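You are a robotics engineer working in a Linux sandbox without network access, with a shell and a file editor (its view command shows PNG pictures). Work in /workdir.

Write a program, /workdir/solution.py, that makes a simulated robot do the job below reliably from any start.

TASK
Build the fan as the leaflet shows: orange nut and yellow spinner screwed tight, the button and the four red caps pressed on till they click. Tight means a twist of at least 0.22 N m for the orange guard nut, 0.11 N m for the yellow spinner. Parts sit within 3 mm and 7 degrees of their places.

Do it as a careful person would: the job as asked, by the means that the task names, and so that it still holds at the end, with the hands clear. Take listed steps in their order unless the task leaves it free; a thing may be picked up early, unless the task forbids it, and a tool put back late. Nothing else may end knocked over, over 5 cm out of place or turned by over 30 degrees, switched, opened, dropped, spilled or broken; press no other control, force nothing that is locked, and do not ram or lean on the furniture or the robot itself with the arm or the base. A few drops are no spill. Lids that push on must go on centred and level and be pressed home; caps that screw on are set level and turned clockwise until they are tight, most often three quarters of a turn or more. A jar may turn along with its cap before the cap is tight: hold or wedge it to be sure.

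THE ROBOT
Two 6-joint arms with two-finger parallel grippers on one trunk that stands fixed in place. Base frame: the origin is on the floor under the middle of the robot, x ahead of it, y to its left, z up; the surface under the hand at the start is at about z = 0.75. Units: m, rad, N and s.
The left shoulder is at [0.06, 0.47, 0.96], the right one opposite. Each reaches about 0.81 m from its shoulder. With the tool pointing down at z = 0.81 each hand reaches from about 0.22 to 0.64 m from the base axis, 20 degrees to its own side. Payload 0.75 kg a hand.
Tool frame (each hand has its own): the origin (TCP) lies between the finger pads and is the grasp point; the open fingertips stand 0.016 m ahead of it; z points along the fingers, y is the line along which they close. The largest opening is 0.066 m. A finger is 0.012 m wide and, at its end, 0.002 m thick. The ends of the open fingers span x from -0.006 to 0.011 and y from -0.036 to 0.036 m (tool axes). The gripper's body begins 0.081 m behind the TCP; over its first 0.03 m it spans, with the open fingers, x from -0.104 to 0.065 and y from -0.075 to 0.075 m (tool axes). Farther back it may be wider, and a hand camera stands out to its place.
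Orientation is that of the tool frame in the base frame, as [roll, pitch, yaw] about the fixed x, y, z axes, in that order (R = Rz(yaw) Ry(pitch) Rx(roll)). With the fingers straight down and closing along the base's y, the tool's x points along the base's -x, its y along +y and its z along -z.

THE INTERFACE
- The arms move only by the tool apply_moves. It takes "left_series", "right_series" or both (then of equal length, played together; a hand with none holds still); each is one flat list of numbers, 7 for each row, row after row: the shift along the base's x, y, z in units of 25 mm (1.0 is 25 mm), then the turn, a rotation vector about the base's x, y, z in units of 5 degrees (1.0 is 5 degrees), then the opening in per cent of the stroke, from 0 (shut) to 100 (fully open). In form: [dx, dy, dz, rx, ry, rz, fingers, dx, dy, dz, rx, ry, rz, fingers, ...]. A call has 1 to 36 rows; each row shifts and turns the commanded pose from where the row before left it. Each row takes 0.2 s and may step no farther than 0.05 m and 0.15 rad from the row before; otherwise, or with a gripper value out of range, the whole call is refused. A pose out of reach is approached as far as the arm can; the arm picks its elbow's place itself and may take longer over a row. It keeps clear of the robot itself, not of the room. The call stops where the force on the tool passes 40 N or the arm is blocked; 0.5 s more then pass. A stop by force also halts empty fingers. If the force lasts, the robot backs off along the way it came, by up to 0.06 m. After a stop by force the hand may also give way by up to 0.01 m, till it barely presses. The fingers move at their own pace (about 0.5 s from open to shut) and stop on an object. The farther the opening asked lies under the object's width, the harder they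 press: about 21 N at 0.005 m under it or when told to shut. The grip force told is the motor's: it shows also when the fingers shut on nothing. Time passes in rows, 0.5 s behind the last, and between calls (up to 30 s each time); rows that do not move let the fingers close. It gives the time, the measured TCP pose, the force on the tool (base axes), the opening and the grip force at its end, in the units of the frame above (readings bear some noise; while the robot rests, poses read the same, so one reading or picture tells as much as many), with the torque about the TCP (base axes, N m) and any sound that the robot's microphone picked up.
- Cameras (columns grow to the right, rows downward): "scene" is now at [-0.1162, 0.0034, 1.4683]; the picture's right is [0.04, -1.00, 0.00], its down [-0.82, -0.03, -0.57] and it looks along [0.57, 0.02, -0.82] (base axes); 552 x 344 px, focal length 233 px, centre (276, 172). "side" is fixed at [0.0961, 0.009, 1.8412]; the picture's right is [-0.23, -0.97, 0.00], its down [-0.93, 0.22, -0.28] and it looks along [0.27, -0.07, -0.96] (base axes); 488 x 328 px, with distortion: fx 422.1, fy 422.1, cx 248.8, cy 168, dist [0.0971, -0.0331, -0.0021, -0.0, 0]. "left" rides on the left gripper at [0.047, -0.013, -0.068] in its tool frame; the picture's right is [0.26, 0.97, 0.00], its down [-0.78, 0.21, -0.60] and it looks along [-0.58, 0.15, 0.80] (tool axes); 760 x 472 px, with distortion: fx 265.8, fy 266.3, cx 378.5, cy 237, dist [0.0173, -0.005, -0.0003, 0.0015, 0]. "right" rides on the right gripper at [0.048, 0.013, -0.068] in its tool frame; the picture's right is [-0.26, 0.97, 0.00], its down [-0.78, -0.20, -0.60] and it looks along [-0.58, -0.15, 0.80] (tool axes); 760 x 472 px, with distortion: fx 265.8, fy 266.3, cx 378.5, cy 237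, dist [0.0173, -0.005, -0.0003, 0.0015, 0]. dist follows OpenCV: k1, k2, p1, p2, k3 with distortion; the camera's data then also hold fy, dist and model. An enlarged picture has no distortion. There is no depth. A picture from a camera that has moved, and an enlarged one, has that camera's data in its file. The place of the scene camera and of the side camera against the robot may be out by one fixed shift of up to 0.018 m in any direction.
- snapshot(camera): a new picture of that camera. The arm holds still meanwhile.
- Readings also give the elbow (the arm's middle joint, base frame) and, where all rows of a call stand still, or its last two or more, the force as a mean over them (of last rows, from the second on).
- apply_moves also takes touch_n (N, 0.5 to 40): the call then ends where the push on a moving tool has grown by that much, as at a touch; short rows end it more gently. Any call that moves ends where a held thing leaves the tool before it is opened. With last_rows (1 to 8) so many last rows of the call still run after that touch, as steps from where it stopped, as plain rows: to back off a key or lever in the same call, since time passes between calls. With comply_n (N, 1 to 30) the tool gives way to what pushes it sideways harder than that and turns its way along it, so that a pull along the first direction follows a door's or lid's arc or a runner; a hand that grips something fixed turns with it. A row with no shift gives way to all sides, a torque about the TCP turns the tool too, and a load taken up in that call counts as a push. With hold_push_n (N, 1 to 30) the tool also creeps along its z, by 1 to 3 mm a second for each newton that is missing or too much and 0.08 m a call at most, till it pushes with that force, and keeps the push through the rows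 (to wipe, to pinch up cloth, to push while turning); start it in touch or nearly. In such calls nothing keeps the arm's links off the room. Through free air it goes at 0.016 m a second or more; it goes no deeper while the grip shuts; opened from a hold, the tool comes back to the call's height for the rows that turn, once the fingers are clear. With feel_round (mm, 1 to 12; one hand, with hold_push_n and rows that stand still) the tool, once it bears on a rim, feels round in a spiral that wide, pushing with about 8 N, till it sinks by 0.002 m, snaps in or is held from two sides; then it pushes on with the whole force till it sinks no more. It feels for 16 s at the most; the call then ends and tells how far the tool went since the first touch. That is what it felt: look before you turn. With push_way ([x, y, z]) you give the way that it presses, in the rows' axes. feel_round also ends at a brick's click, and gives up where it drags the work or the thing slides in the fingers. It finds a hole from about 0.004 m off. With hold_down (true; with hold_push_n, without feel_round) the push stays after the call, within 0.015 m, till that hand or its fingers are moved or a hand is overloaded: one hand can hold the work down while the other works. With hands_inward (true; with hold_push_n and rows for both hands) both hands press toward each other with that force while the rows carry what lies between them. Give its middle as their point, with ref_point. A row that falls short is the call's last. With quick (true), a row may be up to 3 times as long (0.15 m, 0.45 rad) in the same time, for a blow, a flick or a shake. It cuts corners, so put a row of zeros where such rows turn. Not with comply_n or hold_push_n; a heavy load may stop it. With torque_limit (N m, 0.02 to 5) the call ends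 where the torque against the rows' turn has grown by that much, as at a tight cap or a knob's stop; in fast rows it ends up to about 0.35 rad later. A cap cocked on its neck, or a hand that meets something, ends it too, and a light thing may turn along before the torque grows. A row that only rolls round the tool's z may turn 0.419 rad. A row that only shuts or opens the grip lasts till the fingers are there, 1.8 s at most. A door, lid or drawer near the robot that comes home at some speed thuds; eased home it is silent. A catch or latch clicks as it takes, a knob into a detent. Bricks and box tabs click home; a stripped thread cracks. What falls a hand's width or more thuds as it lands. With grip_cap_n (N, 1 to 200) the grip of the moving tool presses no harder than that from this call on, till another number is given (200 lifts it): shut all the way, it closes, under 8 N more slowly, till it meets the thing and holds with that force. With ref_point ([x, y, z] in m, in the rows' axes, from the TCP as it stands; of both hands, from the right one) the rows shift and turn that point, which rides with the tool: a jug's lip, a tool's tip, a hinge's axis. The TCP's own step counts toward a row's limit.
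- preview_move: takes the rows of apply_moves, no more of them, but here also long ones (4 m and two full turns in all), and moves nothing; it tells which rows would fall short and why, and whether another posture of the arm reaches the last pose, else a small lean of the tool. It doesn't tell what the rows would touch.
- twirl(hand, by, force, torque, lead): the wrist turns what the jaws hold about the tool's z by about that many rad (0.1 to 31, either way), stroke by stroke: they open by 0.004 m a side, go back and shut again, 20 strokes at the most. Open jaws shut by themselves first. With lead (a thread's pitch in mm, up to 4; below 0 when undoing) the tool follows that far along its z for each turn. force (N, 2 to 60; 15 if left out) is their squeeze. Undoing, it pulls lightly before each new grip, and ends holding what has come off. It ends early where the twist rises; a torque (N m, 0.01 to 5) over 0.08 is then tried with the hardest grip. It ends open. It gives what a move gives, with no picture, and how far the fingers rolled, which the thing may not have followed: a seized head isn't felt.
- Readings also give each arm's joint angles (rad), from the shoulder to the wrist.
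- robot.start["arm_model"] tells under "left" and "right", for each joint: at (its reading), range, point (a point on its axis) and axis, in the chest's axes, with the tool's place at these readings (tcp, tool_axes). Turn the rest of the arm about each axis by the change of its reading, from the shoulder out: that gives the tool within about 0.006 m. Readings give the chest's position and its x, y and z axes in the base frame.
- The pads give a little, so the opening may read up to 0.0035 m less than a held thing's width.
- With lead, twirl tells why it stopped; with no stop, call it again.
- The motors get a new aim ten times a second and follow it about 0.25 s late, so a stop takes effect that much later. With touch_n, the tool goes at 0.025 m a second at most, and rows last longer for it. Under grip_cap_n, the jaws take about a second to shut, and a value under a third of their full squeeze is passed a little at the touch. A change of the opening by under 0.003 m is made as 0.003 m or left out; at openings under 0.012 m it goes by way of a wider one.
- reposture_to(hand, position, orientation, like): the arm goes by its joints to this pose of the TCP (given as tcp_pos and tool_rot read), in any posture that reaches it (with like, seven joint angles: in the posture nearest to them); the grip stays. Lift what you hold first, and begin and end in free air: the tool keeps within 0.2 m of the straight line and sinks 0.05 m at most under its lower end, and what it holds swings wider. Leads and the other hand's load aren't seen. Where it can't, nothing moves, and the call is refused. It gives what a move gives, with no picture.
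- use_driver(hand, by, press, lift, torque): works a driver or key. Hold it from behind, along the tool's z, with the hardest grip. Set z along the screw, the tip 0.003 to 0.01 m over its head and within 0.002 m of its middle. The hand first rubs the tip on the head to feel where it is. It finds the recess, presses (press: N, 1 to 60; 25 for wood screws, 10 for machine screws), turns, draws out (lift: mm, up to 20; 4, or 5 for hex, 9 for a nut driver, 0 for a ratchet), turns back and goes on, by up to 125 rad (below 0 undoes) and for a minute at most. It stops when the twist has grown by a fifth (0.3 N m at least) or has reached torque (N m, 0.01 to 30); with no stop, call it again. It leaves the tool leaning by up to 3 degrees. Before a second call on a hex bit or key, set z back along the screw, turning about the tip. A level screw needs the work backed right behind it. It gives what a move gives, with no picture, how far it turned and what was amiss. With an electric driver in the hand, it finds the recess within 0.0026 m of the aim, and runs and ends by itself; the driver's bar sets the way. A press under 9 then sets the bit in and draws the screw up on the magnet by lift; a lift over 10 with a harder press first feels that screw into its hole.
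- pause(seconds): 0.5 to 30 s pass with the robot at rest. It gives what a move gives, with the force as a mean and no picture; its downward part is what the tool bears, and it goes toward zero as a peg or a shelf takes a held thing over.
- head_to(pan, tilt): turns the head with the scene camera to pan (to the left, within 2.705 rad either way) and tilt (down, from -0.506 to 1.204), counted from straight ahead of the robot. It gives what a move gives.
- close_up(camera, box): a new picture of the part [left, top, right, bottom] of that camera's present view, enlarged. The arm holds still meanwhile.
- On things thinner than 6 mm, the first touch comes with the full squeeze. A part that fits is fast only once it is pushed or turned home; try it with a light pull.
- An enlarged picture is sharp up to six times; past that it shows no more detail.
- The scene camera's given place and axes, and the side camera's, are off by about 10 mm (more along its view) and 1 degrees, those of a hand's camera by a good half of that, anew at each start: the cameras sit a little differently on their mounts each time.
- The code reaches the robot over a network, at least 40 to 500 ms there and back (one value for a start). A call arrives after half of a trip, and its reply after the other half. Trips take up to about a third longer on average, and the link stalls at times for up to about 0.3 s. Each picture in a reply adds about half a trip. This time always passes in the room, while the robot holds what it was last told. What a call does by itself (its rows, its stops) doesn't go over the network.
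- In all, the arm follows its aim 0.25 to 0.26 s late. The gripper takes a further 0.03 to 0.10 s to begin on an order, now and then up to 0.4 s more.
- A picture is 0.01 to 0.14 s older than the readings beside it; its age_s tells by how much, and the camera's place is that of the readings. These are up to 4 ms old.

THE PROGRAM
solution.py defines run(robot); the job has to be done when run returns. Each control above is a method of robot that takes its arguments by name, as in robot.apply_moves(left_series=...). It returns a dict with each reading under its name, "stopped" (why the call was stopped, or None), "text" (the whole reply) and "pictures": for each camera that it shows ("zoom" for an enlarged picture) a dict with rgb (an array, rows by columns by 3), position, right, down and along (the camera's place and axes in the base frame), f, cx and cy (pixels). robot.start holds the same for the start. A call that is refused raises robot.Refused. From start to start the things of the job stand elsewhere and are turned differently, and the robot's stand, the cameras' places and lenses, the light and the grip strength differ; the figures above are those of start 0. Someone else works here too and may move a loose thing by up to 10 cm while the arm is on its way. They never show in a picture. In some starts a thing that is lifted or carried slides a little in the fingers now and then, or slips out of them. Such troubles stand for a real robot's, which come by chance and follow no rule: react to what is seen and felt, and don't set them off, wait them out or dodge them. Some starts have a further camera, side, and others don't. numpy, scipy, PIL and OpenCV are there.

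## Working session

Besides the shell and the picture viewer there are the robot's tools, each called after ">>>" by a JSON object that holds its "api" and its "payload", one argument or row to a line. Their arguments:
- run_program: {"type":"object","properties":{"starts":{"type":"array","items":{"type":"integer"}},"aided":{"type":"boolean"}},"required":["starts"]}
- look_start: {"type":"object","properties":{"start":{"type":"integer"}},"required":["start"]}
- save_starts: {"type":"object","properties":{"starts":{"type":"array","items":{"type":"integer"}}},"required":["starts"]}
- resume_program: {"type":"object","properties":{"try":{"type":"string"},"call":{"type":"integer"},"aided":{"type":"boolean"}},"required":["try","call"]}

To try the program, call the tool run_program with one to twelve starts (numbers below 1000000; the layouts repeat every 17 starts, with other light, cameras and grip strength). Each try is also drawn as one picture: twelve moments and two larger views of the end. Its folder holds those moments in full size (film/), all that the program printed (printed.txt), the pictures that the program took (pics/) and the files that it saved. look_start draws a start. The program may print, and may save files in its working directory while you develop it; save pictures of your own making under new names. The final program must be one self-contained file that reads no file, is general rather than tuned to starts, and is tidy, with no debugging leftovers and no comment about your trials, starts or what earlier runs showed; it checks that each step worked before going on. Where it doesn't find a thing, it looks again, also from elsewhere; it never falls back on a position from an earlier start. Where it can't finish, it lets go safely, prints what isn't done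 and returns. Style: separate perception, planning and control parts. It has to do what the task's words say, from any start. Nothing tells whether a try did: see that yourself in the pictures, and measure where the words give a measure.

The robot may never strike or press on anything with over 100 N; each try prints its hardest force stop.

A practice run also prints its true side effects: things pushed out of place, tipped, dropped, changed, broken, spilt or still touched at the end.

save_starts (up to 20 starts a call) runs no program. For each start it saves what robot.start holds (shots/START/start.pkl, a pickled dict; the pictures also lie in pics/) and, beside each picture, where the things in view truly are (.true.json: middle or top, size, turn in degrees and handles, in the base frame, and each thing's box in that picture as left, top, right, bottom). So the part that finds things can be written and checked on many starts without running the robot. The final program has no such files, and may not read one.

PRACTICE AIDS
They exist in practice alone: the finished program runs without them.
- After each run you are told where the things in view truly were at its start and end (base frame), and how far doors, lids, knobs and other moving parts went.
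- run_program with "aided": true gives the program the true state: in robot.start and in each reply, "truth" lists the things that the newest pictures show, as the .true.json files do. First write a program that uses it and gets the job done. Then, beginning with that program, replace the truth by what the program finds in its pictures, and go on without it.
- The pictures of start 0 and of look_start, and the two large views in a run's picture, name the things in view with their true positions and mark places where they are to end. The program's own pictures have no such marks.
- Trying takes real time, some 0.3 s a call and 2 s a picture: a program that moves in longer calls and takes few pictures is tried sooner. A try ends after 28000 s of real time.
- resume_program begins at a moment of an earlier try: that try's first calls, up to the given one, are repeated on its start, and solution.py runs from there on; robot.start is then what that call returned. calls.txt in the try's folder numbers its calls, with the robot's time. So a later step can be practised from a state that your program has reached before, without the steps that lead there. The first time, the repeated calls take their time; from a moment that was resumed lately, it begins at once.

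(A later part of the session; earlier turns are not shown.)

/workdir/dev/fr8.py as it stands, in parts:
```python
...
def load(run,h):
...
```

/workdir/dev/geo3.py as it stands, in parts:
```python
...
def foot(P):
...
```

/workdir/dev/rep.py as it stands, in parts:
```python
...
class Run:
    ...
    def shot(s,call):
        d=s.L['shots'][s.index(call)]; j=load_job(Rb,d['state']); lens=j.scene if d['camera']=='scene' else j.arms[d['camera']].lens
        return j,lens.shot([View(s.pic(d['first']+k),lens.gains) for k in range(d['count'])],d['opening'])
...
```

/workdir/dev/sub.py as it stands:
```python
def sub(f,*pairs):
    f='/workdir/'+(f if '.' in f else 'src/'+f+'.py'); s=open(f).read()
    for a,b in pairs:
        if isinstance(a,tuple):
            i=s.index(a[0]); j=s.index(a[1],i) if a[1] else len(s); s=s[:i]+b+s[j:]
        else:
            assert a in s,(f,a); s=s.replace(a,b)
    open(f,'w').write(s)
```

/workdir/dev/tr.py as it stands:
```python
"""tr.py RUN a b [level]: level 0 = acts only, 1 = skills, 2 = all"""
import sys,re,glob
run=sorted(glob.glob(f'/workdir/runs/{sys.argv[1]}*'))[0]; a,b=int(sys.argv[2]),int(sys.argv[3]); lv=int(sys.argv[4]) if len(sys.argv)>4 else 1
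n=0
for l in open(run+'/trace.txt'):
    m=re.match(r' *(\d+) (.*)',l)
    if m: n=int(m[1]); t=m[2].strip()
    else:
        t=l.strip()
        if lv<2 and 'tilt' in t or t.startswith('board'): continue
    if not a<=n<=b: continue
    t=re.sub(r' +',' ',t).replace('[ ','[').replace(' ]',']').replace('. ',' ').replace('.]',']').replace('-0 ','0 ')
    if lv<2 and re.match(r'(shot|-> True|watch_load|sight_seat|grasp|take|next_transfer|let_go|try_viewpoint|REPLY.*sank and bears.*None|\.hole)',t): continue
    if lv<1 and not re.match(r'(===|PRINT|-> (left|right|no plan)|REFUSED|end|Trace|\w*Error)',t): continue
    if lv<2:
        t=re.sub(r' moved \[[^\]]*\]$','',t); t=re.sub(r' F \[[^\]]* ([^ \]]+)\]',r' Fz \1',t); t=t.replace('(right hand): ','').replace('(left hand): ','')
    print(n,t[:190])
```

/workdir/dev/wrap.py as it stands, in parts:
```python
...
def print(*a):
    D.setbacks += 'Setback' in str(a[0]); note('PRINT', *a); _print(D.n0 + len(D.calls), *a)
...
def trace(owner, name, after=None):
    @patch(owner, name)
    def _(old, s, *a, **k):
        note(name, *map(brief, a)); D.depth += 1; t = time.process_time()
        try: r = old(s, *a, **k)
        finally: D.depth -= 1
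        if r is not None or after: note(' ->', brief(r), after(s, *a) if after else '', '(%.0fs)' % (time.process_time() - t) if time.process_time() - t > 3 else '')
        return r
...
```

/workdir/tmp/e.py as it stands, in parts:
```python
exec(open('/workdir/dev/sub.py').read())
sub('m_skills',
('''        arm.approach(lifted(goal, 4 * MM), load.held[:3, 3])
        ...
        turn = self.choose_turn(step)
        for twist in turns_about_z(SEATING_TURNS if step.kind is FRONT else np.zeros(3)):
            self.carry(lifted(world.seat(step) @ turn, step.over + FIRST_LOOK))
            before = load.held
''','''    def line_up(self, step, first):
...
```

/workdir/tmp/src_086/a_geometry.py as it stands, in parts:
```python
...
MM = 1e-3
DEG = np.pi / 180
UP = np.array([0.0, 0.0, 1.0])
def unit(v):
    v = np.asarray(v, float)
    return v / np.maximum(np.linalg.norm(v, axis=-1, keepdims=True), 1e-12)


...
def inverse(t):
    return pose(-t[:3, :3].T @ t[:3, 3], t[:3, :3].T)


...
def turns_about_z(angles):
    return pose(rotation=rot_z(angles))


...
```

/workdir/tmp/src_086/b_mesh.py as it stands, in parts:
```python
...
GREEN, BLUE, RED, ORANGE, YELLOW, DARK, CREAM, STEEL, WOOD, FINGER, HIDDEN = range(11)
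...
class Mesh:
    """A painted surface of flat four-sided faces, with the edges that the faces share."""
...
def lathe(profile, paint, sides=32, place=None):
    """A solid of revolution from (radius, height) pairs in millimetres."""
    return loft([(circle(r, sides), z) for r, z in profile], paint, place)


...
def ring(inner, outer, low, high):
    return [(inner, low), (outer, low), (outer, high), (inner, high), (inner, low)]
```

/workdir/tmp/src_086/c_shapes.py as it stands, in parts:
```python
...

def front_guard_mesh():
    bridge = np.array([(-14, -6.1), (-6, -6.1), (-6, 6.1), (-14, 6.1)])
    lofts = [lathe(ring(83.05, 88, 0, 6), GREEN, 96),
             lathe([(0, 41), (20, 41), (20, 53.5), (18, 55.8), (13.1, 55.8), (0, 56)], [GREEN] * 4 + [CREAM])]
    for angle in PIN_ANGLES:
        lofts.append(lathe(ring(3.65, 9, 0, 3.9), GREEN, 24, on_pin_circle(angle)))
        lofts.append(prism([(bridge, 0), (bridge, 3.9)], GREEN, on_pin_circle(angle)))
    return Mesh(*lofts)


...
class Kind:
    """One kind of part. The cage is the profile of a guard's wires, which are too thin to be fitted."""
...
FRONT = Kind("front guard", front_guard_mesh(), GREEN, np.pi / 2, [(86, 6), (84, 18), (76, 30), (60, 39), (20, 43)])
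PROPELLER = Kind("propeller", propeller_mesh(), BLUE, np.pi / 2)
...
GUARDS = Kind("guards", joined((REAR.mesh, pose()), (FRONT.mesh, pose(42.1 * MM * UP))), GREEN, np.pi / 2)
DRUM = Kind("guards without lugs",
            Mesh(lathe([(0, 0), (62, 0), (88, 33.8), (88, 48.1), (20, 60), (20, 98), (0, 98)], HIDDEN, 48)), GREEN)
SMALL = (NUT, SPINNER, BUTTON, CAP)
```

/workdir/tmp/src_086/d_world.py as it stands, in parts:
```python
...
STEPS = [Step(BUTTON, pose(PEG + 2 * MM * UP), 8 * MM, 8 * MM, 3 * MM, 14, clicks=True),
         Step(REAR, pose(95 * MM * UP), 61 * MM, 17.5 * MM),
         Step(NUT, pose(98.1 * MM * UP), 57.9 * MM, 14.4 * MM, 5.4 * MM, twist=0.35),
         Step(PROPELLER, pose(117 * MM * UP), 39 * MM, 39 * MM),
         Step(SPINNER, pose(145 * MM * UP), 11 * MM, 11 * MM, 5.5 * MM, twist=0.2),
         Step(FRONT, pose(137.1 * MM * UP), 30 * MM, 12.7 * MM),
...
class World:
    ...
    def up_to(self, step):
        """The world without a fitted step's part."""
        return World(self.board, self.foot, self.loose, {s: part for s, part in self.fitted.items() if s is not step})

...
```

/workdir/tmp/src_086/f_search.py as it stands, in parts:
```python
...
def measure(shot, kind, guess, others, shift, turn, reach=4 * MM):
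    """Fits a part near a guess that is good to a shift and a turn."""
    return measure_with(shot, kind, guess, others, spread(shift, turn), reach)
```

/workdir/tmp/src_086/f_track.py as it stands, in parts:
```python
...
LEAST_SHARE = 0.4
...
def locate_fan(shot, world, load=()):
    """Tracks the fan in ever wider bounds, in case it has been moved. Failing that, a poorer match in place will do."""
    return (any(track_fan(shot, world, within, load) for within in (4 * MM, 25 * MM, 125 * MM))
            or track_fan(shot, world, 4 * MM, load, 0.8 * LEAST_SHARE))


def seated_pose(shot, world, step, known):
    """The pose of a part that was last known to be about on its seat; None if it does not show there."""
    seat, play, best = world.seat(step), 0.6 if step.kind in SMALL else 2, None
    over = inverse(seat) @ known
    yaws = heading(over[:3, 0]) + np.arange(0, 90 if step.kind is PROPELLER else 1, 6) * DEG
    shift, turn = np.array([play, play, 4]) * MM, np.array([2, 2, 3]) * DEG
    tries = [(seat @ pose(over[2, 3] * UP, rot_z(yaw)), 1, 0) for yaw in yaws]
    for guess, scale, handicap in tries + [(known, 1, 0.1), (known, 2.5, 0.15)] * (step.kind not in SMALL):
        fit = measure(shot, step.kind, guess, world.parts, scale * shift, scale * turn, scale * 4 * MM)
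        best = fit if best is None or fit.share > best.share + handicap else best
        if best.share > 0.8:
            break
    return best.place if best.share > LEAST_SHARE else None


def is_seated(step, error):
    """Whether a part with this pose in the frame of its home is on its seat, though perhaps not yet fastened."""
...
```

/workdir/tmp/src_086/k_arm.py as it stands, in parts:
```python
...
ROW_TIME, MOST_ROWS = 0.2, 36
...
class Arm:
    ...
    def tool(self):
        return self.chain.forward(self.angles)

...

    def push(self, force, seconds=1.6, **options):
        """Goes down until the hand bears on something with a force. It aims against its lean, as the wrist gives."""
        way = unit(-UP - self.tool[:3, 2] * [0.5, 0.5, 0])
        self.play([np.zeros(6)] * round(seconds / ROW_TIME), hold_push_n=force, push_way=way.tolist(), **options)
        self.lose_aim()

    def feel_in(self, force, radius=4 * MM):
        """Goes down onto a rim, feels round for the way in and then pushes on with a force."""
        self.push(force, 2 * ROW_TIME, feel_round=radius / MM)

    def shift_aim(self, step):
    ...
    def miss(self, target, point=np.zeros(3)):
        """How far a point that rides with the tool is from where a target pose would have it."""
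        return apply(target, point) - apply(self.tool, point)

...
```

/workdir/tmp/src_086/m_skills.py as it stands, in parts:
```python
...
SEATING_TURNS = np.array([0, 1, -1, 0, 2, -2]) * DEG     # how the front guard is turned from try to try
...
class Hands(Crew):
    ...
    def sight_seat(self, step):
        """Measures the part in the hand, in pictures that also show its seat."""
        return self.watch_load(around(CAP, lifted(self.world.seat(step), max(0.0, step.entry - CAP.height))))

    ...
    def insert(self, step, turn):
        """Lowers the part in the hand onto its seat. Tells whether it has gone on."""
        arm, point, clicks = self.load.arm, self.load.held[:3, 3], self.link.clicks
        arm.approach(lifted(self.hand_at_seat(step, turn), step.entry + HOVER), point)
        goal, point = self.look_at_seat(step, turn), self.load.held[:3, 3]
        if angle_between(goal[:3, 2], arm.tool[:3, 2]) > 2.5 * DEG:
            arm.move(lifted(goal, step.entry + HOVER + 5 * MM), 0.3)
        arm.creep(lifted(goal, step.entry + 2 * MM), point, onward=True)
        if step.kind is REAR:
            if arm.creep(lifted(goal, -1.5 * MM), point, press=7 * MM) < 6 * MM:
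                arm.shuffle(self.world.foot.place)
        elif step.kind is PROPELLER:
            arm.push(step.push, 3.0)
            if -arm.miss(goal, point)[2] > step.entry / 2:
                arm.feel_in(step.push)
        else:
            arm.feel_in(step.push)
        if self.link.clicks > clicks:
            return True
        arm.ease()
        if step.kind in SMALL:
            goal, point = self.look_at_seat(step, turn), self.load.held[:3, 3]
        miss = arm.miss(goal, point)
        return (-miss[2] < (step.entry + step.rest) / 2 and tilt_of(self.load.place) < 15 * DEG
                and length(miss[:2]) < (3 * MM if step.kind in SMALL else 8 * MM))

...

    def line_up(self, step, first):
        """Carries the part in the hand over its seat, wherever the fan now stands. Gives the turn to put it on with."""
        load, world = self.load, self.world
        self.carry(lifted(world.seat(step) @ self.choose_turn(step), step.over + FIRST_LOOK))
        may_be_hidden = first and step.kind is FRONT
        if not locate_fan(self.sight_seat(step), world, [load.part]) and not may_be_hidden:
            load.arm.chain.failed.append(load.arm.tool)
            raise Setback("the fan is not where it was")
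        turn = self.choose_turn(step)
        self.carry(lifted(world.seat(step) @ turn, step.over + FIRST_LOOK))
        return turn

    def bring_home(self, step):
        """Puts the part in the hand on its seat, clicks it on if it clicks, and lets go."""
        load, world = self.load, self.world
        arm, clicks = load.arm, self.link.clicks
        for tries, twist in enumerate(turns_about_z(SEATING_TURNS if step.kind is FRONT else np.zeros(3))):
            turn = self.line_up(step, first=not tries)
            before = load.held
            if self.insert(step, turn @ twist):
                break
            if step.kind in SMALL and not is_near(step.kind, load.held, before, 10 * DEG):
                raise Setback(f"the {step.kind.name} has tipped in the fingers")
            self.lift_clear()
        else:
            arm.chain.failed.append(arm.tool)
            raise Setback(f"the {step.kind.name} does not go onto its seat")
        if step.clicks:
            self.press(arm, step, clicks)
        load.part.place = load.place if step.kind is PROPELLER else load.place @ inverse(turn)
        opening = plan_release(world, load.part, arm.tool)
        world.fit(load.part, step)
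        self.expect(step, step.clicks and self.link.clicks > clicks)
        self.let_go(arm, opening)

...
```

```bash
cd /workdir && cat src/l_crew.py && grep -n "def plan_unloading" -A22 src/*.py && python dev/tr.py 086_start162 505 522 1 | awk '!s[$0]++' | cut -c1-170
```

```text
# ======================================================================================
# Control: looking about
# ======================================================================================

HEAD_TILT = 0.96
PARKED = {"left": pose([0.28, 0.5, 1.04], facing(0)), "right": pose([0.28, -0.5, 1.04], facing(0))}
# Views of a landmark: the hand's heading against the arm's, its lean, how far short it stops, and its height.
FOOT_VIEWS = [(0, 0, 0.12, 0.99), (1.3, 0, 0.12, 0.99), (-1.3, 0, 0.12, 0.99), (0, 0.5, 0.14, 0.98)]
GUARD_VIEWS = [(0, 0.4, 0.18, 0.92), (1.3, 0, 0.1, 0.92), (2.5, 0, 0.1, 0.92), (-1.3, 0, 0.1, 0.92),
               (-2.5, 0, 0.1, 0.92)]
FAN_VIEWS = [(0, 0.1, 0.03, 1.03), (1.3, 0.1, 0.03, 1.03), (-1.3, 0.1, 0.03, 1.03)]
SWEEP_VIEWS = [(0, 0.25, 0.14, 1.0), (1.2, 0.1, 0.1, 1.0), (-1.2, 0.1, 0.1, 1.0)]


def viewpoint(chain, point, turn, tilt, short, height):
    yaw = heading(point - chain.shoulder) + turn
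    return chain.drawn_in(pose(np.r_[(point - short * level(yaw))[:2], height], facing(yaw, tilt)), 15 * MM)


def around(kind, place, margin=12 * MM):
    """Points that frame a part in a picture."""
    outline = circle(kind.radius + margin, 8)
    return apply(place, np.vstack([np.c_[outline, np.full(8, z)] for z in (-margin, kind.height + margin)]))


class Crew:
    """The arms and cameras, and what they have found out about the work place."""

    def __init__(self, robot):
        self.link = Link(robot)
        self.arms = {side: Arm(self.link, side) for side in PARKED}
        self.chains = {side: arm.chain for side, arm in self.arms.items()}
        self.scene = self.world = None

    def shoot(self, camera, lens, subjects=(), opening=None):
        """A wide view, and an enlarged one of each set of points."""
        shot = lens.shot([View(self.link.call("snapshot", camera=camera)["pictures"][camera], lens.gains)], opening)
        for points in subjects:
            box = shot.views[0].box_around(apply(inverse(shot.camera), points))
            if box[2] - box[0] < 0.8 * shot.views[0].size[0]:
                picture = self.link.call("close_up", camera=camera, box=box)["pictures"]["zoom"]
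                shot.views.append(View(picture, lens.gains))
        return shot

    def look(self, arm, *subjects):
        return self.shoot(arm.side, arm.lens, subjects, arm.opening)

    def overview(self, board):
        """The whole board as the head sees it, enlarged in three tiles."""
        tile = np.array(list(itertools.product((-0.2, 0.25), (-0.19, 0.19), (0, 0.06))))
        return self.shoot("scene", self.scene, [apply(board, tile + [0, y, 0]) for y in (0.33, -0.33, 0)])

    def travel(self, arm, target, opening=None, load=None):
        """Takes a hand through free air, while the other one keeps out of the way."""
        for other in self.arms.values():
            if other is not arm and target is not PARKED[arm.side]:
                self.park(other)
        path = plan_route(arm.chain, arm.angles, target, Obstacles(self.world), max(arm.opening, opening or 0), load,
                          1.0 if load is None else 0.7)
        if path is None:
            arm.chain.failed.append(target)
            raise Setback(f"the {arm.side} hand finds no free way")
        arm.fingers = arm.fingers if opening is None else opening
        arm.follow(path)
        arm.learn_aim()

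    def park(self, arm):
        if length(arm.miss(PARKED[arm.side])) > 50 * MM:
            self.travel(arm, PARKED[arm.side])

    def try_viewpoint(self, arm, target):
        """Takes an open hand to a viewpoint, if that can be reached safely."""
        if not np.isfinite(arm.chain.strain(target)):
            return False
        if Obstacles(self.world).room(arm.chain, target, FULL_OPENING) < 20 * MM:
            return False
        self.travel(arm, target, FULL_OPENING)
        return True

    def bring_eye_to(self, part, axis=None):
        """Takes a hand to where its camera has a part before it from close by, and gives that arm."""
        side, tool = plan_viewpoint(self.chains, self.world, part, axis)
        if side is None:
            raise Setback(f"no hand can be brought to have a close look at the {part.kind.name}")
        self.travel(self.arms[side], tool, FULL_OPENING)
        return self.arms[side]

    def eye_on(self, part):
        """An arm whose camera has a part before it from close by; one is taken there if need be."""
        for arm in self.arms.values():
            ahead = apply(inverse(arm.tool @ arm.lens.mount), middle_of(part.kind, part.place))
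            if length(ahead) < 0.24 and angle_between(ahead, UP) < 50 * DEG:
                return arm
        return self.bring_eye_to(part)

    def begin(self):
        """Clears the head's view, finds the board and the large parts and learns the errors of cameras and joints."""
        for arm in self.arms.values():
            arm.learn_aim()
            arm.fingers = FULL_OPENING
            arm.follow(arc(arm.chain, arm.angles, PARKED[arm.side], 1.0))
        for tilt in (HEAD_TILT, HEAD_TILT - 0.1, HEAD_TILT + 0.1):
            shot = self.first_look(tilt)
            if self.world:
                break
        else:
            raise Setback("the board or the fan's foot is nowhere to be seen")
        world = self.world
        sightings = [sight_landmark(self.scene, shot, part, world.without(part).loose, 6 * MM) for part in world.parts]
        for arm in self.arms.values():
            self.calibrate_arm(arm, sightings)
        world.loose = [part for part in world.loose if not world.is_astray(part)]

    def first_look(self, tilt):
        self.link.call("head_to", pan=0.0, tilt=tilt)
        wide = View(self.link.call("snapshot", camera="scene")["pictures"]["scene"])
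        self.scene = Lens(wide.told)
        self.scene.gains = white_balance(self.scene.shot([wide]), WORK_PLACE, (0.08, 0.25))
        shot = self.shoot("scene", self.scene)
        board = find_board(shot)
        if board is not None:
            shot = self.overview(board)
            feet = search(shot, FOOT, board[:3, 3], BOARD_HALF)
            if feet and feet[0][0] > LEAST_SCORE[FOOT]:
                self.world = World(board, Part(FOOT, feet[0][1]), [])
                find_missing(shot, self.world, (REAR, PROPELLER, FRONT), 0.3)
        return shot

    def calibrate_arm(self, arm, sightings):
        """Looks at the large parts from several postures, and at the fingers."""
        world, lens = self.world, arm.lens
        lenses = [self.scene] + [other.lens for other in self.arms.values()]
        guard = min(world.loose or [world.foot],
                    key=lambda part: length(part.place[:3, 3] - arm.chain.shoulder) + (part.kind is PROPELLER))
        views = [(world.foot, view) for view in FOOT_VIEWS] + [(guard, view) for view in GUARD_VIEWS]
        fingers = marks = 0
        for landmark, view in views:
            if not self.try_viewpoint(arm, viewpoint(arm.chain, landmark.place[:3, 3], *view)):
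                continue
            if not marks:
                gains = white_balance(self.look(arm), world.board[:3, 3], BOARD_HALF - 0.04, world.parts)
                lens.gains = lens.gains * gains
            shot, within = self.look(arm), 80 * MM if marks < 2 else 10 * MM if marks < 4 else 5 * MM
            found = [sight_fingers(lens, shot.views[0], arm.opening, fingers < 2)]
            found += [sight_landmark(lens, shot, part, [other for other in world.parts if other is not part], within)
                      for part in world.parts]
            fingers, marks = fingers + bool(found[0]), marks + any(found[1:])
            sightings += found
            calibrate(lenses, [sighting for sighting in sightings if sighting])
        arm.open_to(30 * MM)
        tips = self.look(arm, apply(arm.tool, level_grid(np.zeros(3), (0.03, 0.03), 0.03).reshape(-1, 3)))
        sightings.append(sight_fingers(lens, tips.views[-1], arm.opening, False))
        calibrate(lenses, [sighting for sighting in sightings if sighting])
        if marks < 3 or not fingers:
            raise Setback(f"the {arm.side} hand's camera does not show the parts and the fingers well enough")

    def survey(self):
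        """Finds the board, the fan and the loose parts afresh, from the head and from the hands. Gives the shots."""
        world = self.world
        for arm in self.arms.values():
            self.park(arm)
        shot = self.overview(world.board)
        board = find_board(shot)
        world.board = world.board if board is None else board
        world.loose = [part for part in world.loose if still_there(shot, world, part)]
        fan_found = track_fan(shot, world, 4 * MM) or track_fan(shot, world, 130 * MM)
        if fan_found and world.fan[-1].kind is REAR:        # no nut holds it on its key yet
            track_fan(shot, world.up_to(STEPS[1]), 130 * MM, world.fan[-1:])
        find_missing(shot, world, dict.fromkeys(missing_kinds(world)))
        shots = [shot]
        for view, y in itertools.product(SWEEP_VIEWS, (-0.3, -0.1, 0.1, 0.3)):
            if fan_found and not missing_kinds(world):
                break
            arm = self.arms["left" if y > 0 else "right"]
            if self.try_viewpoint(arm, viewpoint(arm.chain, apply(world.board, [0, y, 0]), *view)):
                shots.append(self.look(arm))
                fan_found = fan_found or track_fan(shots[-1], world, 130 * MM)
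                self.pick_out_missing(arm, shots[-1])
        if not fan_found:
            raise Setback("the fan is nowhere to be seen")
        return shots

    def pick_out_missing(self, arm, shot):
        """Adds the missing parts that a hand's shot shows. A small one has to show in an enlarged view as well."""
        world, known = self.world, len(self.world.loose)
        find_missing(shot, world, dict.fromkeys(missing_kinds(world)))
        for part in world.loose[known:]:
            if part.kind in SMALL and not refit(self.look(arm, around(part.kind, part.place, 20 * MM)), world, part):
                world.forget(part)

    def seek_strays(self, shots):
        """Looks down at the fan from all round, and adds the missing parts that lie on top of something."""
        world = self.world
        for arm, view in itertools.product(self.arms.values(), FAN_VIEWS):
            if self.try_viewpoint(arm, viewpoint(arm.chain, world.foot.place[:3, 3], *view)):
                shots.append(self.look(arm))
        for kind in dict.fromkeys(missing_kinds(world)):
            place = find_stray(shots, world, kind)
            if place is not None:
                world.loose.append(Part(kind, place))
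src/i_holds.py:290:def plan_unloading(chain, world, taken):
src/i_holds.py-291-    """A spot for a part that was taken for a transfer which cannot be done."""
src/i_holds.py-292-    kind, obstacles = taken.part.kind, Obstacles(world)
src/i_holds.py-293-    picks = np.where(np.abs(holds_of(kind)[1] - taken.hold).max((2, 3)) < 1e-6, 0, np.inf)
src/i_holds.py-294-    spots, costs = free_spots(kind, world.board, world.cloud())
src/i_holds.py-295-    costs += 3 * np.linalg.norm(spots - taken.part.place[:3, 3], axis=1)
src/i_holds.py-296-    options = sorted(relay_options(chain, taken.side, taken.part, picks, spots, costs), key=lambda plan: plan.cost)
src/i_holds.py-297-    return next((plan for plan in options if np.isfinite(
src/i_holds.py-298-        plan.cost + obstacles.crowding(plan.spot @ plan.hold, GRIPS[kind].wide, chain))), NO_TRANSFER)
src/i_holds.py-299-
src/i_holds.py-300-
src/i_holds.py-301-def plan_fetching(chains, world, part, station, keep_clear=()):
src/i_holds.py-302-    """A relay for a part, or else for one that stands in the way of the hand that would take it."""
src/i_holds.py-303-    plan = plan_relay(chains, world, part, station, keep_clear)
src/i_holds.py-304-    if plan.part:
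src/i_holds.py-305-        return plan
src/i_holds.py-306-    plan = plan_relay(chains, World(world.board, world.foot, [part], world.fitted), part, station, keep_clear)
src/i_holds.py-307-    if not plan.part:
src/i_holds.py-308-        return plan
src/i_holds.py-309-    tool = part.place @ plan.hold
src/i_holds.py-310-    hand = apply(tool, HAND_CLOUD)
src/i_holds.py-311-    for other in sorted(world.without(part).loose, key=lambda other: length((other.place - part.place)[:3, 3])):
src/i_holds.py-312-        if Obstacles(World(world.board, other, []), walls=False).hand_room(tool, GRIPS[part.kind].wide) < 5 * MM:
506  0.55/216 rear guard [384.6 -79.4 849.9] tilt 0.7 yaw 166.5 err [-0.1 -2.4 -2.7] tilt 0 yaw -13.0
506  0.72/190 spinner [385.1 -79.9 898.8] tilt 2.1 yaw 163.2 err [0.4 -3.1 -3.7] tilt 0
506 -> -0.0011
506 === act 14 cpu 132 wall 1197
506 -> right front guard [561.2 -388 753.8] tilt 3.7 yaw 29.3 err [-1.3 -3.1 -2.2] tilt 4 yaw 29.0 tilt 0 cost 0.7 step 5
508  0.69/277 front guard [561.2 -388.1 753.4] tilt 4.0 yaw 29.4 err [-1.3 -3.3 -2.6] tilt 4 yaw 29.0
508  0.69/277 front guard [561.2 -388.1 753.4] tilt 4.0 yaw 29.4 err [-1.3 -3.3 -2.7] tilt 4 yaw 29.0
513 creep left 0.8 miss [-0.1 -0.6 -0.8] turn [0.1 0 -0.3] Fz 3.7
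514 shut 38.6
517  0.77/257 front guard [560.8 -388.7 798.3] tilt 3.7 yaw 29.3 err [-0.7 -2.7 -2.7] tilt 3 yaw 29.0
517  0.77/256 front guard [560.8 -388.7 798.3] tilt 3.7 yaw 29.3 err [-0.7 -2.7 -2.7] tilt 3 yaw 29.0
517  0.77/256 front guard [560.8 -388.7 798.3] tilt 3.6 yaw 29.3 err [-0.7 -2.7 -2.7] tilt 3 yaw 29.0
517 -> held [3.5 0.1 62.1] [0.3 -0.1 -57.3] o 38.6
517 bring_home front guard
519  0.18/60 front guard [385 -76.8 955.2] tilt 1.8 yaw 78.4 err [-0.5 -5.5 -0.9] tilt 12 yaw 80.0
519  0.78/258 front guard [390.7 -71.3 956.1] tilt 11.6 yaw 79.6 err [1.7 -3.2 -0.4] tilt 12 yaw 80.0
519  0.24/81 front guard [387.8 -74.2 953.8] tilt 6.8 yaw 78.9 err [0.5 -4.5 -2.4] tilt 12 yaw 80.0
519  0.14/47 front guard [387.5 -74.3 947.4] tilt 4.2 yaw 78.0 err [1.3 -4 -8.6] tilt 12 yaw 80.0
519 -> held [-7.5 -0.9 62.3] [12.5 0.9 -55.9] o 38.6
519 ->
519  0.02/5 rear guard [384.3 -79.1 852.1] tilt 0.0 yaw 166.5 err [51.3 -48.1 0.5] tilt 2 yaw -14.0
519  0.03/7 rear guard [383.9 -79.8 852.2] tilt 0.0 yaw 137.6 err [50.9 -48.8 0.6] tilt 2 yaw -14.0
519  0.12/24 rear guard [410.9 -94.8 853.3] tilt 0.1 yaw 177.4 err [77.8 -63.9 1.7] tilt 2 yaw -14.0
519  0.10/19 rear guard [412.5 -95.4 853.1] tilt 0.1 yaw 179.8 err [79.5 -64.4 1.5] tilt 2 yaw -14.0
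519  0.41/20 rear guard [482.1 -3.8 851.9] tilt 0.4 yaw 162.6 err [149.3 27.1 0.3] tilt 2 yaw -14.0
519  0.40/19 rear guard [481.6 -2.5 851.9] tilt 0.5 yaw 173.1 err [148.8 28.5 0.3] tilt 2 yaw -14.0
520 insert front guard [0 0 0]
```

```bash
cd /workdir && cp -r src tmp/src_086 2>/dev/null; python - <<'EOF'
exec(open('/workdir/dev/sub.py').read())
sub('m_skills',
('''    def line_up(self, step, first):''','''    def line_up(self, step):'''),
('''        may_be_hidden = first and step.kind is FRONT
        if not locate_fan(self.sight_seat(step), world, [load.part]) and not may_be_hidden:
''','''        if not locate_fan(self.sight_seat(step), world, [load.part]):
'''),
('''        for tries, twist in enumerate(turns_about_z(SEATING_TURNS if step.kind is FRONT else np.zeros(3))):
            turn = self.line_up(step, first=not tries)
''','''        for twist in turns_about_z(SEATING_TURNS if step.kind is FRONT else np.zeros(3)):
            turn = self.line_up(step)
'''),
('''        elif step.kind is PROPELLER:
            arm.push(step.push, 3.0)
            if -arm.miss(goal, point)[2] > step.entry / 2:
                arm.feel_in(step.push)
''','''        elif step.kind is PROPELLER:    # it has a long way to slide, so the push is a plumb one
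            arm.push(step.push, 3.0, slant=0)
            if -arm.miss(goal, point)[2] > step.entry / 2:
                arm.feel_in(step.push, slant=0)
'''),
('''(3 * MM if step.kind in SMALL else 8 * MM))''','''(3 * MM if step.kind in SMALL else 12 * MM))'''))
sub('k_arm',
('''    def push(self, force, seconds=1.6, **options):
        """Goes down until the hand bears on something with a force. It aims against its lean, as the wrist gives."""
        way = unit(-UP - self.tool[:3, 2] * [0.5, 0.5, 0])
''','''    def push(self, force, seconds=1.6, slant=0.5, **options):
        """Goes down until the hand bears on something with a force. It slants against its lean, as the wrist gives."""
        way = unit(-UP - slant * self.tool[:3, 2] * [1, 1, 0])
'''),
('''    def feel_in(self, force, radius=4 * MM):
        """Goes down onto a rim, feels round for the way in and then pushes on with a force."""
        self.push(force, 2 * ROW_TIME, feel_round=radius / MM)
''','''    def feel_in(self, force, radius=4 * MM, **options):
        """Goes down onto a rim, feels round for the way in and then pushes on with a force."""
        self.push(force, 2 * ROW_TIME, feel_round=radius / MM, **options)
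'''))
sub('c_shapes',
('''def front_guard_mesh():
    bridge = np.array([(-14, -6.1), (-6, -6.1), (-6, 6.1), (-14, 6.1)])
    lofts = [lathe(ring(83.05, 88, 0, 6), GREEN, 96),
             lathe([(0, 41), (20, 41), (20, 53.5), (18, 55.8), (13.1, 55.8), (0, 56)], [GREEN] * 4 + [CREAM])]
''','''def hub_mesh():
    """The disc in the middle of the front guard."""
    return Mesh(lathe([(0, 41), (20, 41), (20, 53.5), (18, 55.8), (13.1, 55.8), (0, 56)], [GREEN] * 4 + [CREAM]))


def front_guard_mesh():
    bridge = np.array([(-14, -6.1), (-6, -6.1), (-6, 6.1), (-14, 6.1)])
    lofts = [lathe(ring(83.05, 88, 0, 6), GREEN, 96), *hub_mesh().lofts]
'''),
('''DRUM = Kind(''','''HUB = Kind("front guard's hub", hub_mesh(), GREEN)
DRUM = Kind('''))
sub('f_track',
('''        if best.share > 0.8:
            break
    return best.place if best.share > LEAST_SHARE else None
''','''        if best.share > 0.8:
            break
    if step.kind is FRONT and measure(shot, HUB, best.place, [], 2 * MM, 1 * DEG).share < LEAST_SHARE:
        return None     # the rim that shows is the rear guard's
    return best.place if best.share > LEAST_SHARE else None
'''))
EOF
python dev/lint.py; cat dev/build.py | head -40; grep -n "push\|feel_in\|line_up\|KINDS" dev/wrap.py
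```

```text
unused def run
"""build.py [final] | [stop=EXPR] [resume=RUN:ACT] [extra=FILE]"""
import sys,glob,pickle,base64,zlib,re
o=dict(a.split('=',1) for a in sys.argv[1:] if '=' in a)
s='\n\n\n'.join(open(f).read().strip('\n') for f in sorted(glob.glob('/workdir/src/[a-z]_*.py')))+'\n'
if 'final' not in sys.argv:
    r=None
    if 'resume' in o:
        run,k=o['resume'].split(':'); L=pickle.load(open(glob.glob(f'/workdir/runs/{run}*')[0]+'/log.pkl','rb')); d=L['shots'][int(k[1:])]['state'] if k[0]=='s' else L['states'][int(k)]; r=base64.b64encode(zlib.compress(pickle.dumps(d))).decode(); print('resume at call',d['call'])
    s+=open('/workdir/dev/wrap.py').read().replace('@RESUME@',repr(r)).replace('@STOP@',repr(o.get('stop')))
    if 'extra' in o: s+=open(o['extra']).read()
compile(s,'solution.py','exec'); open('/workdir/solution.py','w').write(s); print(len(s.split('\n')),'lines')
6:KINDS = {k.name: k for k in (FOOT, REAR, FRONT, PROPELLER, NUT, SPINNER, BUTTON, CAP)}
8:              'nut': 'orange guard nut', 'spinner': 'yellow spinner', 'button': 'black push button', 'cap': 'red guard cap'}
22:    return World(d['board'], Part(FOOT, squared(d['foot'])), [Part(KINDS[n], squared(p)) for n, p in d['loose']], {STEPS[i]: Part(STEPS[i].kind, squared(p)) for i, p in d['fitted']})
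40:        l = d['load']; p = Part(KINDS[l['kind']], j.arms[l['side']].tool @ l['held']); j.load = Load(j.arms[l['side']], p, l['held'], Transfer(0, l['side'], p, l.get('hold')))
110:for n in 'grasp take set_down drag bring_home insert height_on_seat centre_over screw_on push_on let_go sight_seat recover put_back next_transfer try_viewpoint'.split(): trace(Job, n)
115:@patch(Arm, 'push')
117:    before = s.tool; old(s, *a, **k); t = s.link.readings['text']; note('push', *a, k, 'moved', difference(s.tool, before) * [1e3, 1e3, 1e3, 57, 57, 57], 'F', np.array(s.reading('ft_force')), re.findall('first touch: (.*)', t))
```

```bash
cd /workdir && python dev/tr.py 086_start159 545 566 1 | awk '!s[$0]++' | cut -c1-170; python dev/tr.py 086_start158 790 826 1 | awk '!s[$0]++' | cut -c1-170
```

```text
548 creep left -0.7 miss [1.2 0.7 0.7] turn [-0.4 0.4 -0.3] Fz 1.2
549 push 4.0 0.4 {'feel_round': 4.0} moved [4.1 4.3 -12.9 1.2 -1 1.7] Fz 7.3 ['[0.0032, 0.0041, 0.0008]']
554 === act 15 cpu 152 wall 1298
554 height_on_seat front guard
555  0.16/34 rear guard [357.5 -69.8 853] tilt 0.2 yaw 149.9 err [-4.5 -0.9 1.4] tilt 1 yaw -117.0
555  0.22/45 rear guard [357.5 -69.8 853] tilt 0.2 yaw 151.4 err [-4.5 -0.9 1.4] tilt 1 yaw -117.0
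555  0.34/58 rear guard [360.2 -70.3 854.2] tilt 0.2 yaw 152.5 err [-1.8 -1.4 2.6] tilt 1 yaw -117.0
555  0.35/66 rear guard [360.5 -69.7 854.6] tilt 0.2 yaw 152.3 err [-1.6 -0.8 3] tilt 1 yaw -117.0
557  0.19/36 rear guard [357.8 -67.4 853.6] tilt 0.7 yaw 150.3 err [-3.9 1.5 2] tilt 1 yaw -117.0
557  0.19/36 rear guard [357.7 -67.4 853.9] tilt 0.9 yaw 151.5 err [-3.9 1.6 2.3] tilt 1 yaw -117.0
557  0.56/105 rear guard [358.6 -71.5 857.3] tilt 0.3 yaw 152.2 err [-3.3 -2.6 5.7] tilt 1 yaw -117.0
557  0.58/108 rear guard [358.6 -71.5 857.7] tilt 0.3 yaw 152.1 err [-3.3 -2.6 6.1] tilt 1 yaw -117.0
557  0.67/198 front guard [358.5 -71.3 894.7] tilt 0.8 yaw 152.3 err [-3.9 -3.1 0.7] tilt 1 yaw -27.0
557  0.67/198 front guard [358.5 -71.2 894.7] tilt 0.8 yaw 152.3 err [-3.9 -3.1 0.7] tilt 1 yaw -27.0
557 -> -0.0050
557 === act 16 cpu 153 wall 1307
557 -> right cap [416.5 -309.9 757.2] tilt 0.2 yaw 0.0 err [-7.5 -3.9 0.2] tilt 0 tilt -8 cost 0.1 step 6
560 .s 1.00/242 cap [417.1 -310 758.2] tilt 0.6 yaw 0.0 err [-7 -4 1.2] tilt 0
566 creep left -0.9 miss [1.2 -0.1 0.7] turn [0.3 -0.3 -0] Fz 2.3
801  0.02/4 front guard [512.7 -179.5 757.1] tilt 0.0 yaw 29.0 err [36.6 -99.6 -144.9] tilt 5 yaw -54.0
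811  0.08/13 front guard [358.6 -26.8 757.5] tilt 1.2 yaw 49.9 err [-117.9 53.4 -144.5] tilt 5 yaw -54.0
816 ->
816 height_on_seat front guard
819  0.51/103 rear guard [472.7 -87.5 851.8] tilt 0.2 yaw -139.0 err [2.8 -5.4 -0.8] tilt 0 yaw -48.0
819  0.39/109 front guard [473 -87.3 888.5] tilt 0.7 yaw -139.2 err [-2.7 -7.5 -13.5] tilt 5 yaw -54.0
819  0.34/68 front guard [475.3 -86.4 895.2] tilt 8.2 yaw -141.4 err [1.2 -3 -7.1] tilt 5 yaw -54.0
821  0.52/108 rear guard [472.4 -87.6 852.1] tilt 0.2 yaw -139.3 err [2.4 -5.5 -0.5] tilt 0 yaw -48.0
821  0.39/110 front guard [472.6 -87.5 888.8] tilt 1.0 yaw -139.4 err [-3 -7.8 -13.2] tilt 5 yaw -54.0
821  0.36/71 front guard [475.9 -86.8 894.9] tilt 8.2 yaw -143.9 err [2 -3.5 -7.3] tilt 5 yaw -54.0
821 PRINT Setback: the front guard is not on its seat.
821 recover
821 === act 22 cpu 247 wall 1721
821 survey
826  1.00/43 cap [395.5 -303.1 757] tilt 0.1 yaw 0.0 err [0.5 -4.1 0] tilt 0
826  1.00/41 cap [438.6 -310.6 756.9] tilt 0.2 yaw 0.0 err [0.5 -4.7 -0.1] tilt 0
826  1.00/40 cap [486.3 -266 757] tilt 0.3 yaw -0.0 err [1.3 -5.1 -0] tilt 0
826  1.00/41 cap [430.1 -259.9 757.4] tilt 0.3 yaw -1.0 err [0.1 -4.9 0.4] tilt 0
826  0.49/412 rear guard [472.6 -87.1 852] tilt 0.2 yaw -139.1 err [2.5 -5.1 -0.6] tilt 0 yaw -48.0
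```

```bash
cd /workdir && python dev/build.py final && cat > tmp/hub2.py <<'EOF'
exec(open('/workdir/dev/rep.py').read())
import re,sys
from multiprocessing import Pool
def one(name):
    out=[]
    try: r=Run(name)
    except Exception as e: return out
    L=open(r.dir+'/trace.txt').read().splitlines()
    for i,l in enumerate(L):
        if 'height_on_seat front guard' in l:
            calls=[]
            for x in L[i+1:i+60]:
                if '===' in x or 'PRINT' in x: break
                if ' shot ' in x: calls.append(int(x.split()[0]))
            for call in calls:
                try: j,shot=r.shot(call)
                except Exception as e: continue
                w=j.world; step=STEPS[5]
                if step not in w.fitted: continue
                part=w.fitted[step]; below=w.up_to(step); before=below.foot.place
                if not locate_fan(shot,below,[part]): out.append('%s %d nofan'%(name,call)); continue
                part.place=below.foot.place@inverse(before)@part.place
                place=seated_pose(shot,below,step,part.place)
                out.append('%s %d %s'%(name,call,'NONE' if place is None else 'ok %.2f'%measure(shot, HUB, place, [], 2 * MM, 1 * DEG).share))
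    return out
names=[os.path.basename(d) for d in sorted(glob.glob('/workdir/runs/0[78]*')) if os.path.exists(d+'/log.pkl') and os.path.basename(d)>'076']
print(len(names))
with Pool(2) as p:
    for o in p.imap(one,names):
        for s in o: print(s,flush=True)
EOF
time timeout 400 python tmp/hub2.py > tmp/hub2.txt 2>&1; grep -vc " ok " tmp/hub2.txt; grep -v " ok " tmp/hub2.txt; grep " ok " tmp/hub2.txt | sort -k4,4n | head -5; grep -c " ok " tmp/hub2.txt
```

```text
3057 lines
6
49
081_start103 654 nofan
086_start158 819 NONE
086_start158 821 NONE
086_start159 555 nofan
086_start162 542 NONE
086_start150 500 ok 0.71
086_start157 661 ok 0.77
083_start123 617 ok 0.79
086_start161 643 ok 0.79
081_start97 618 ok 0.80
47
real	0m44.045s
user	1m26.185s
sys	0m0.412s
```

```bash
cd /workdir && cp solution.py tmp/solution_087.py && rm -rf tmp/src_087 && cp -r src tmp/src_087 && python dev/build.py 'stop=D.setbacks>=10 or len(D.states)>60'
```

```text
3204 lines
```

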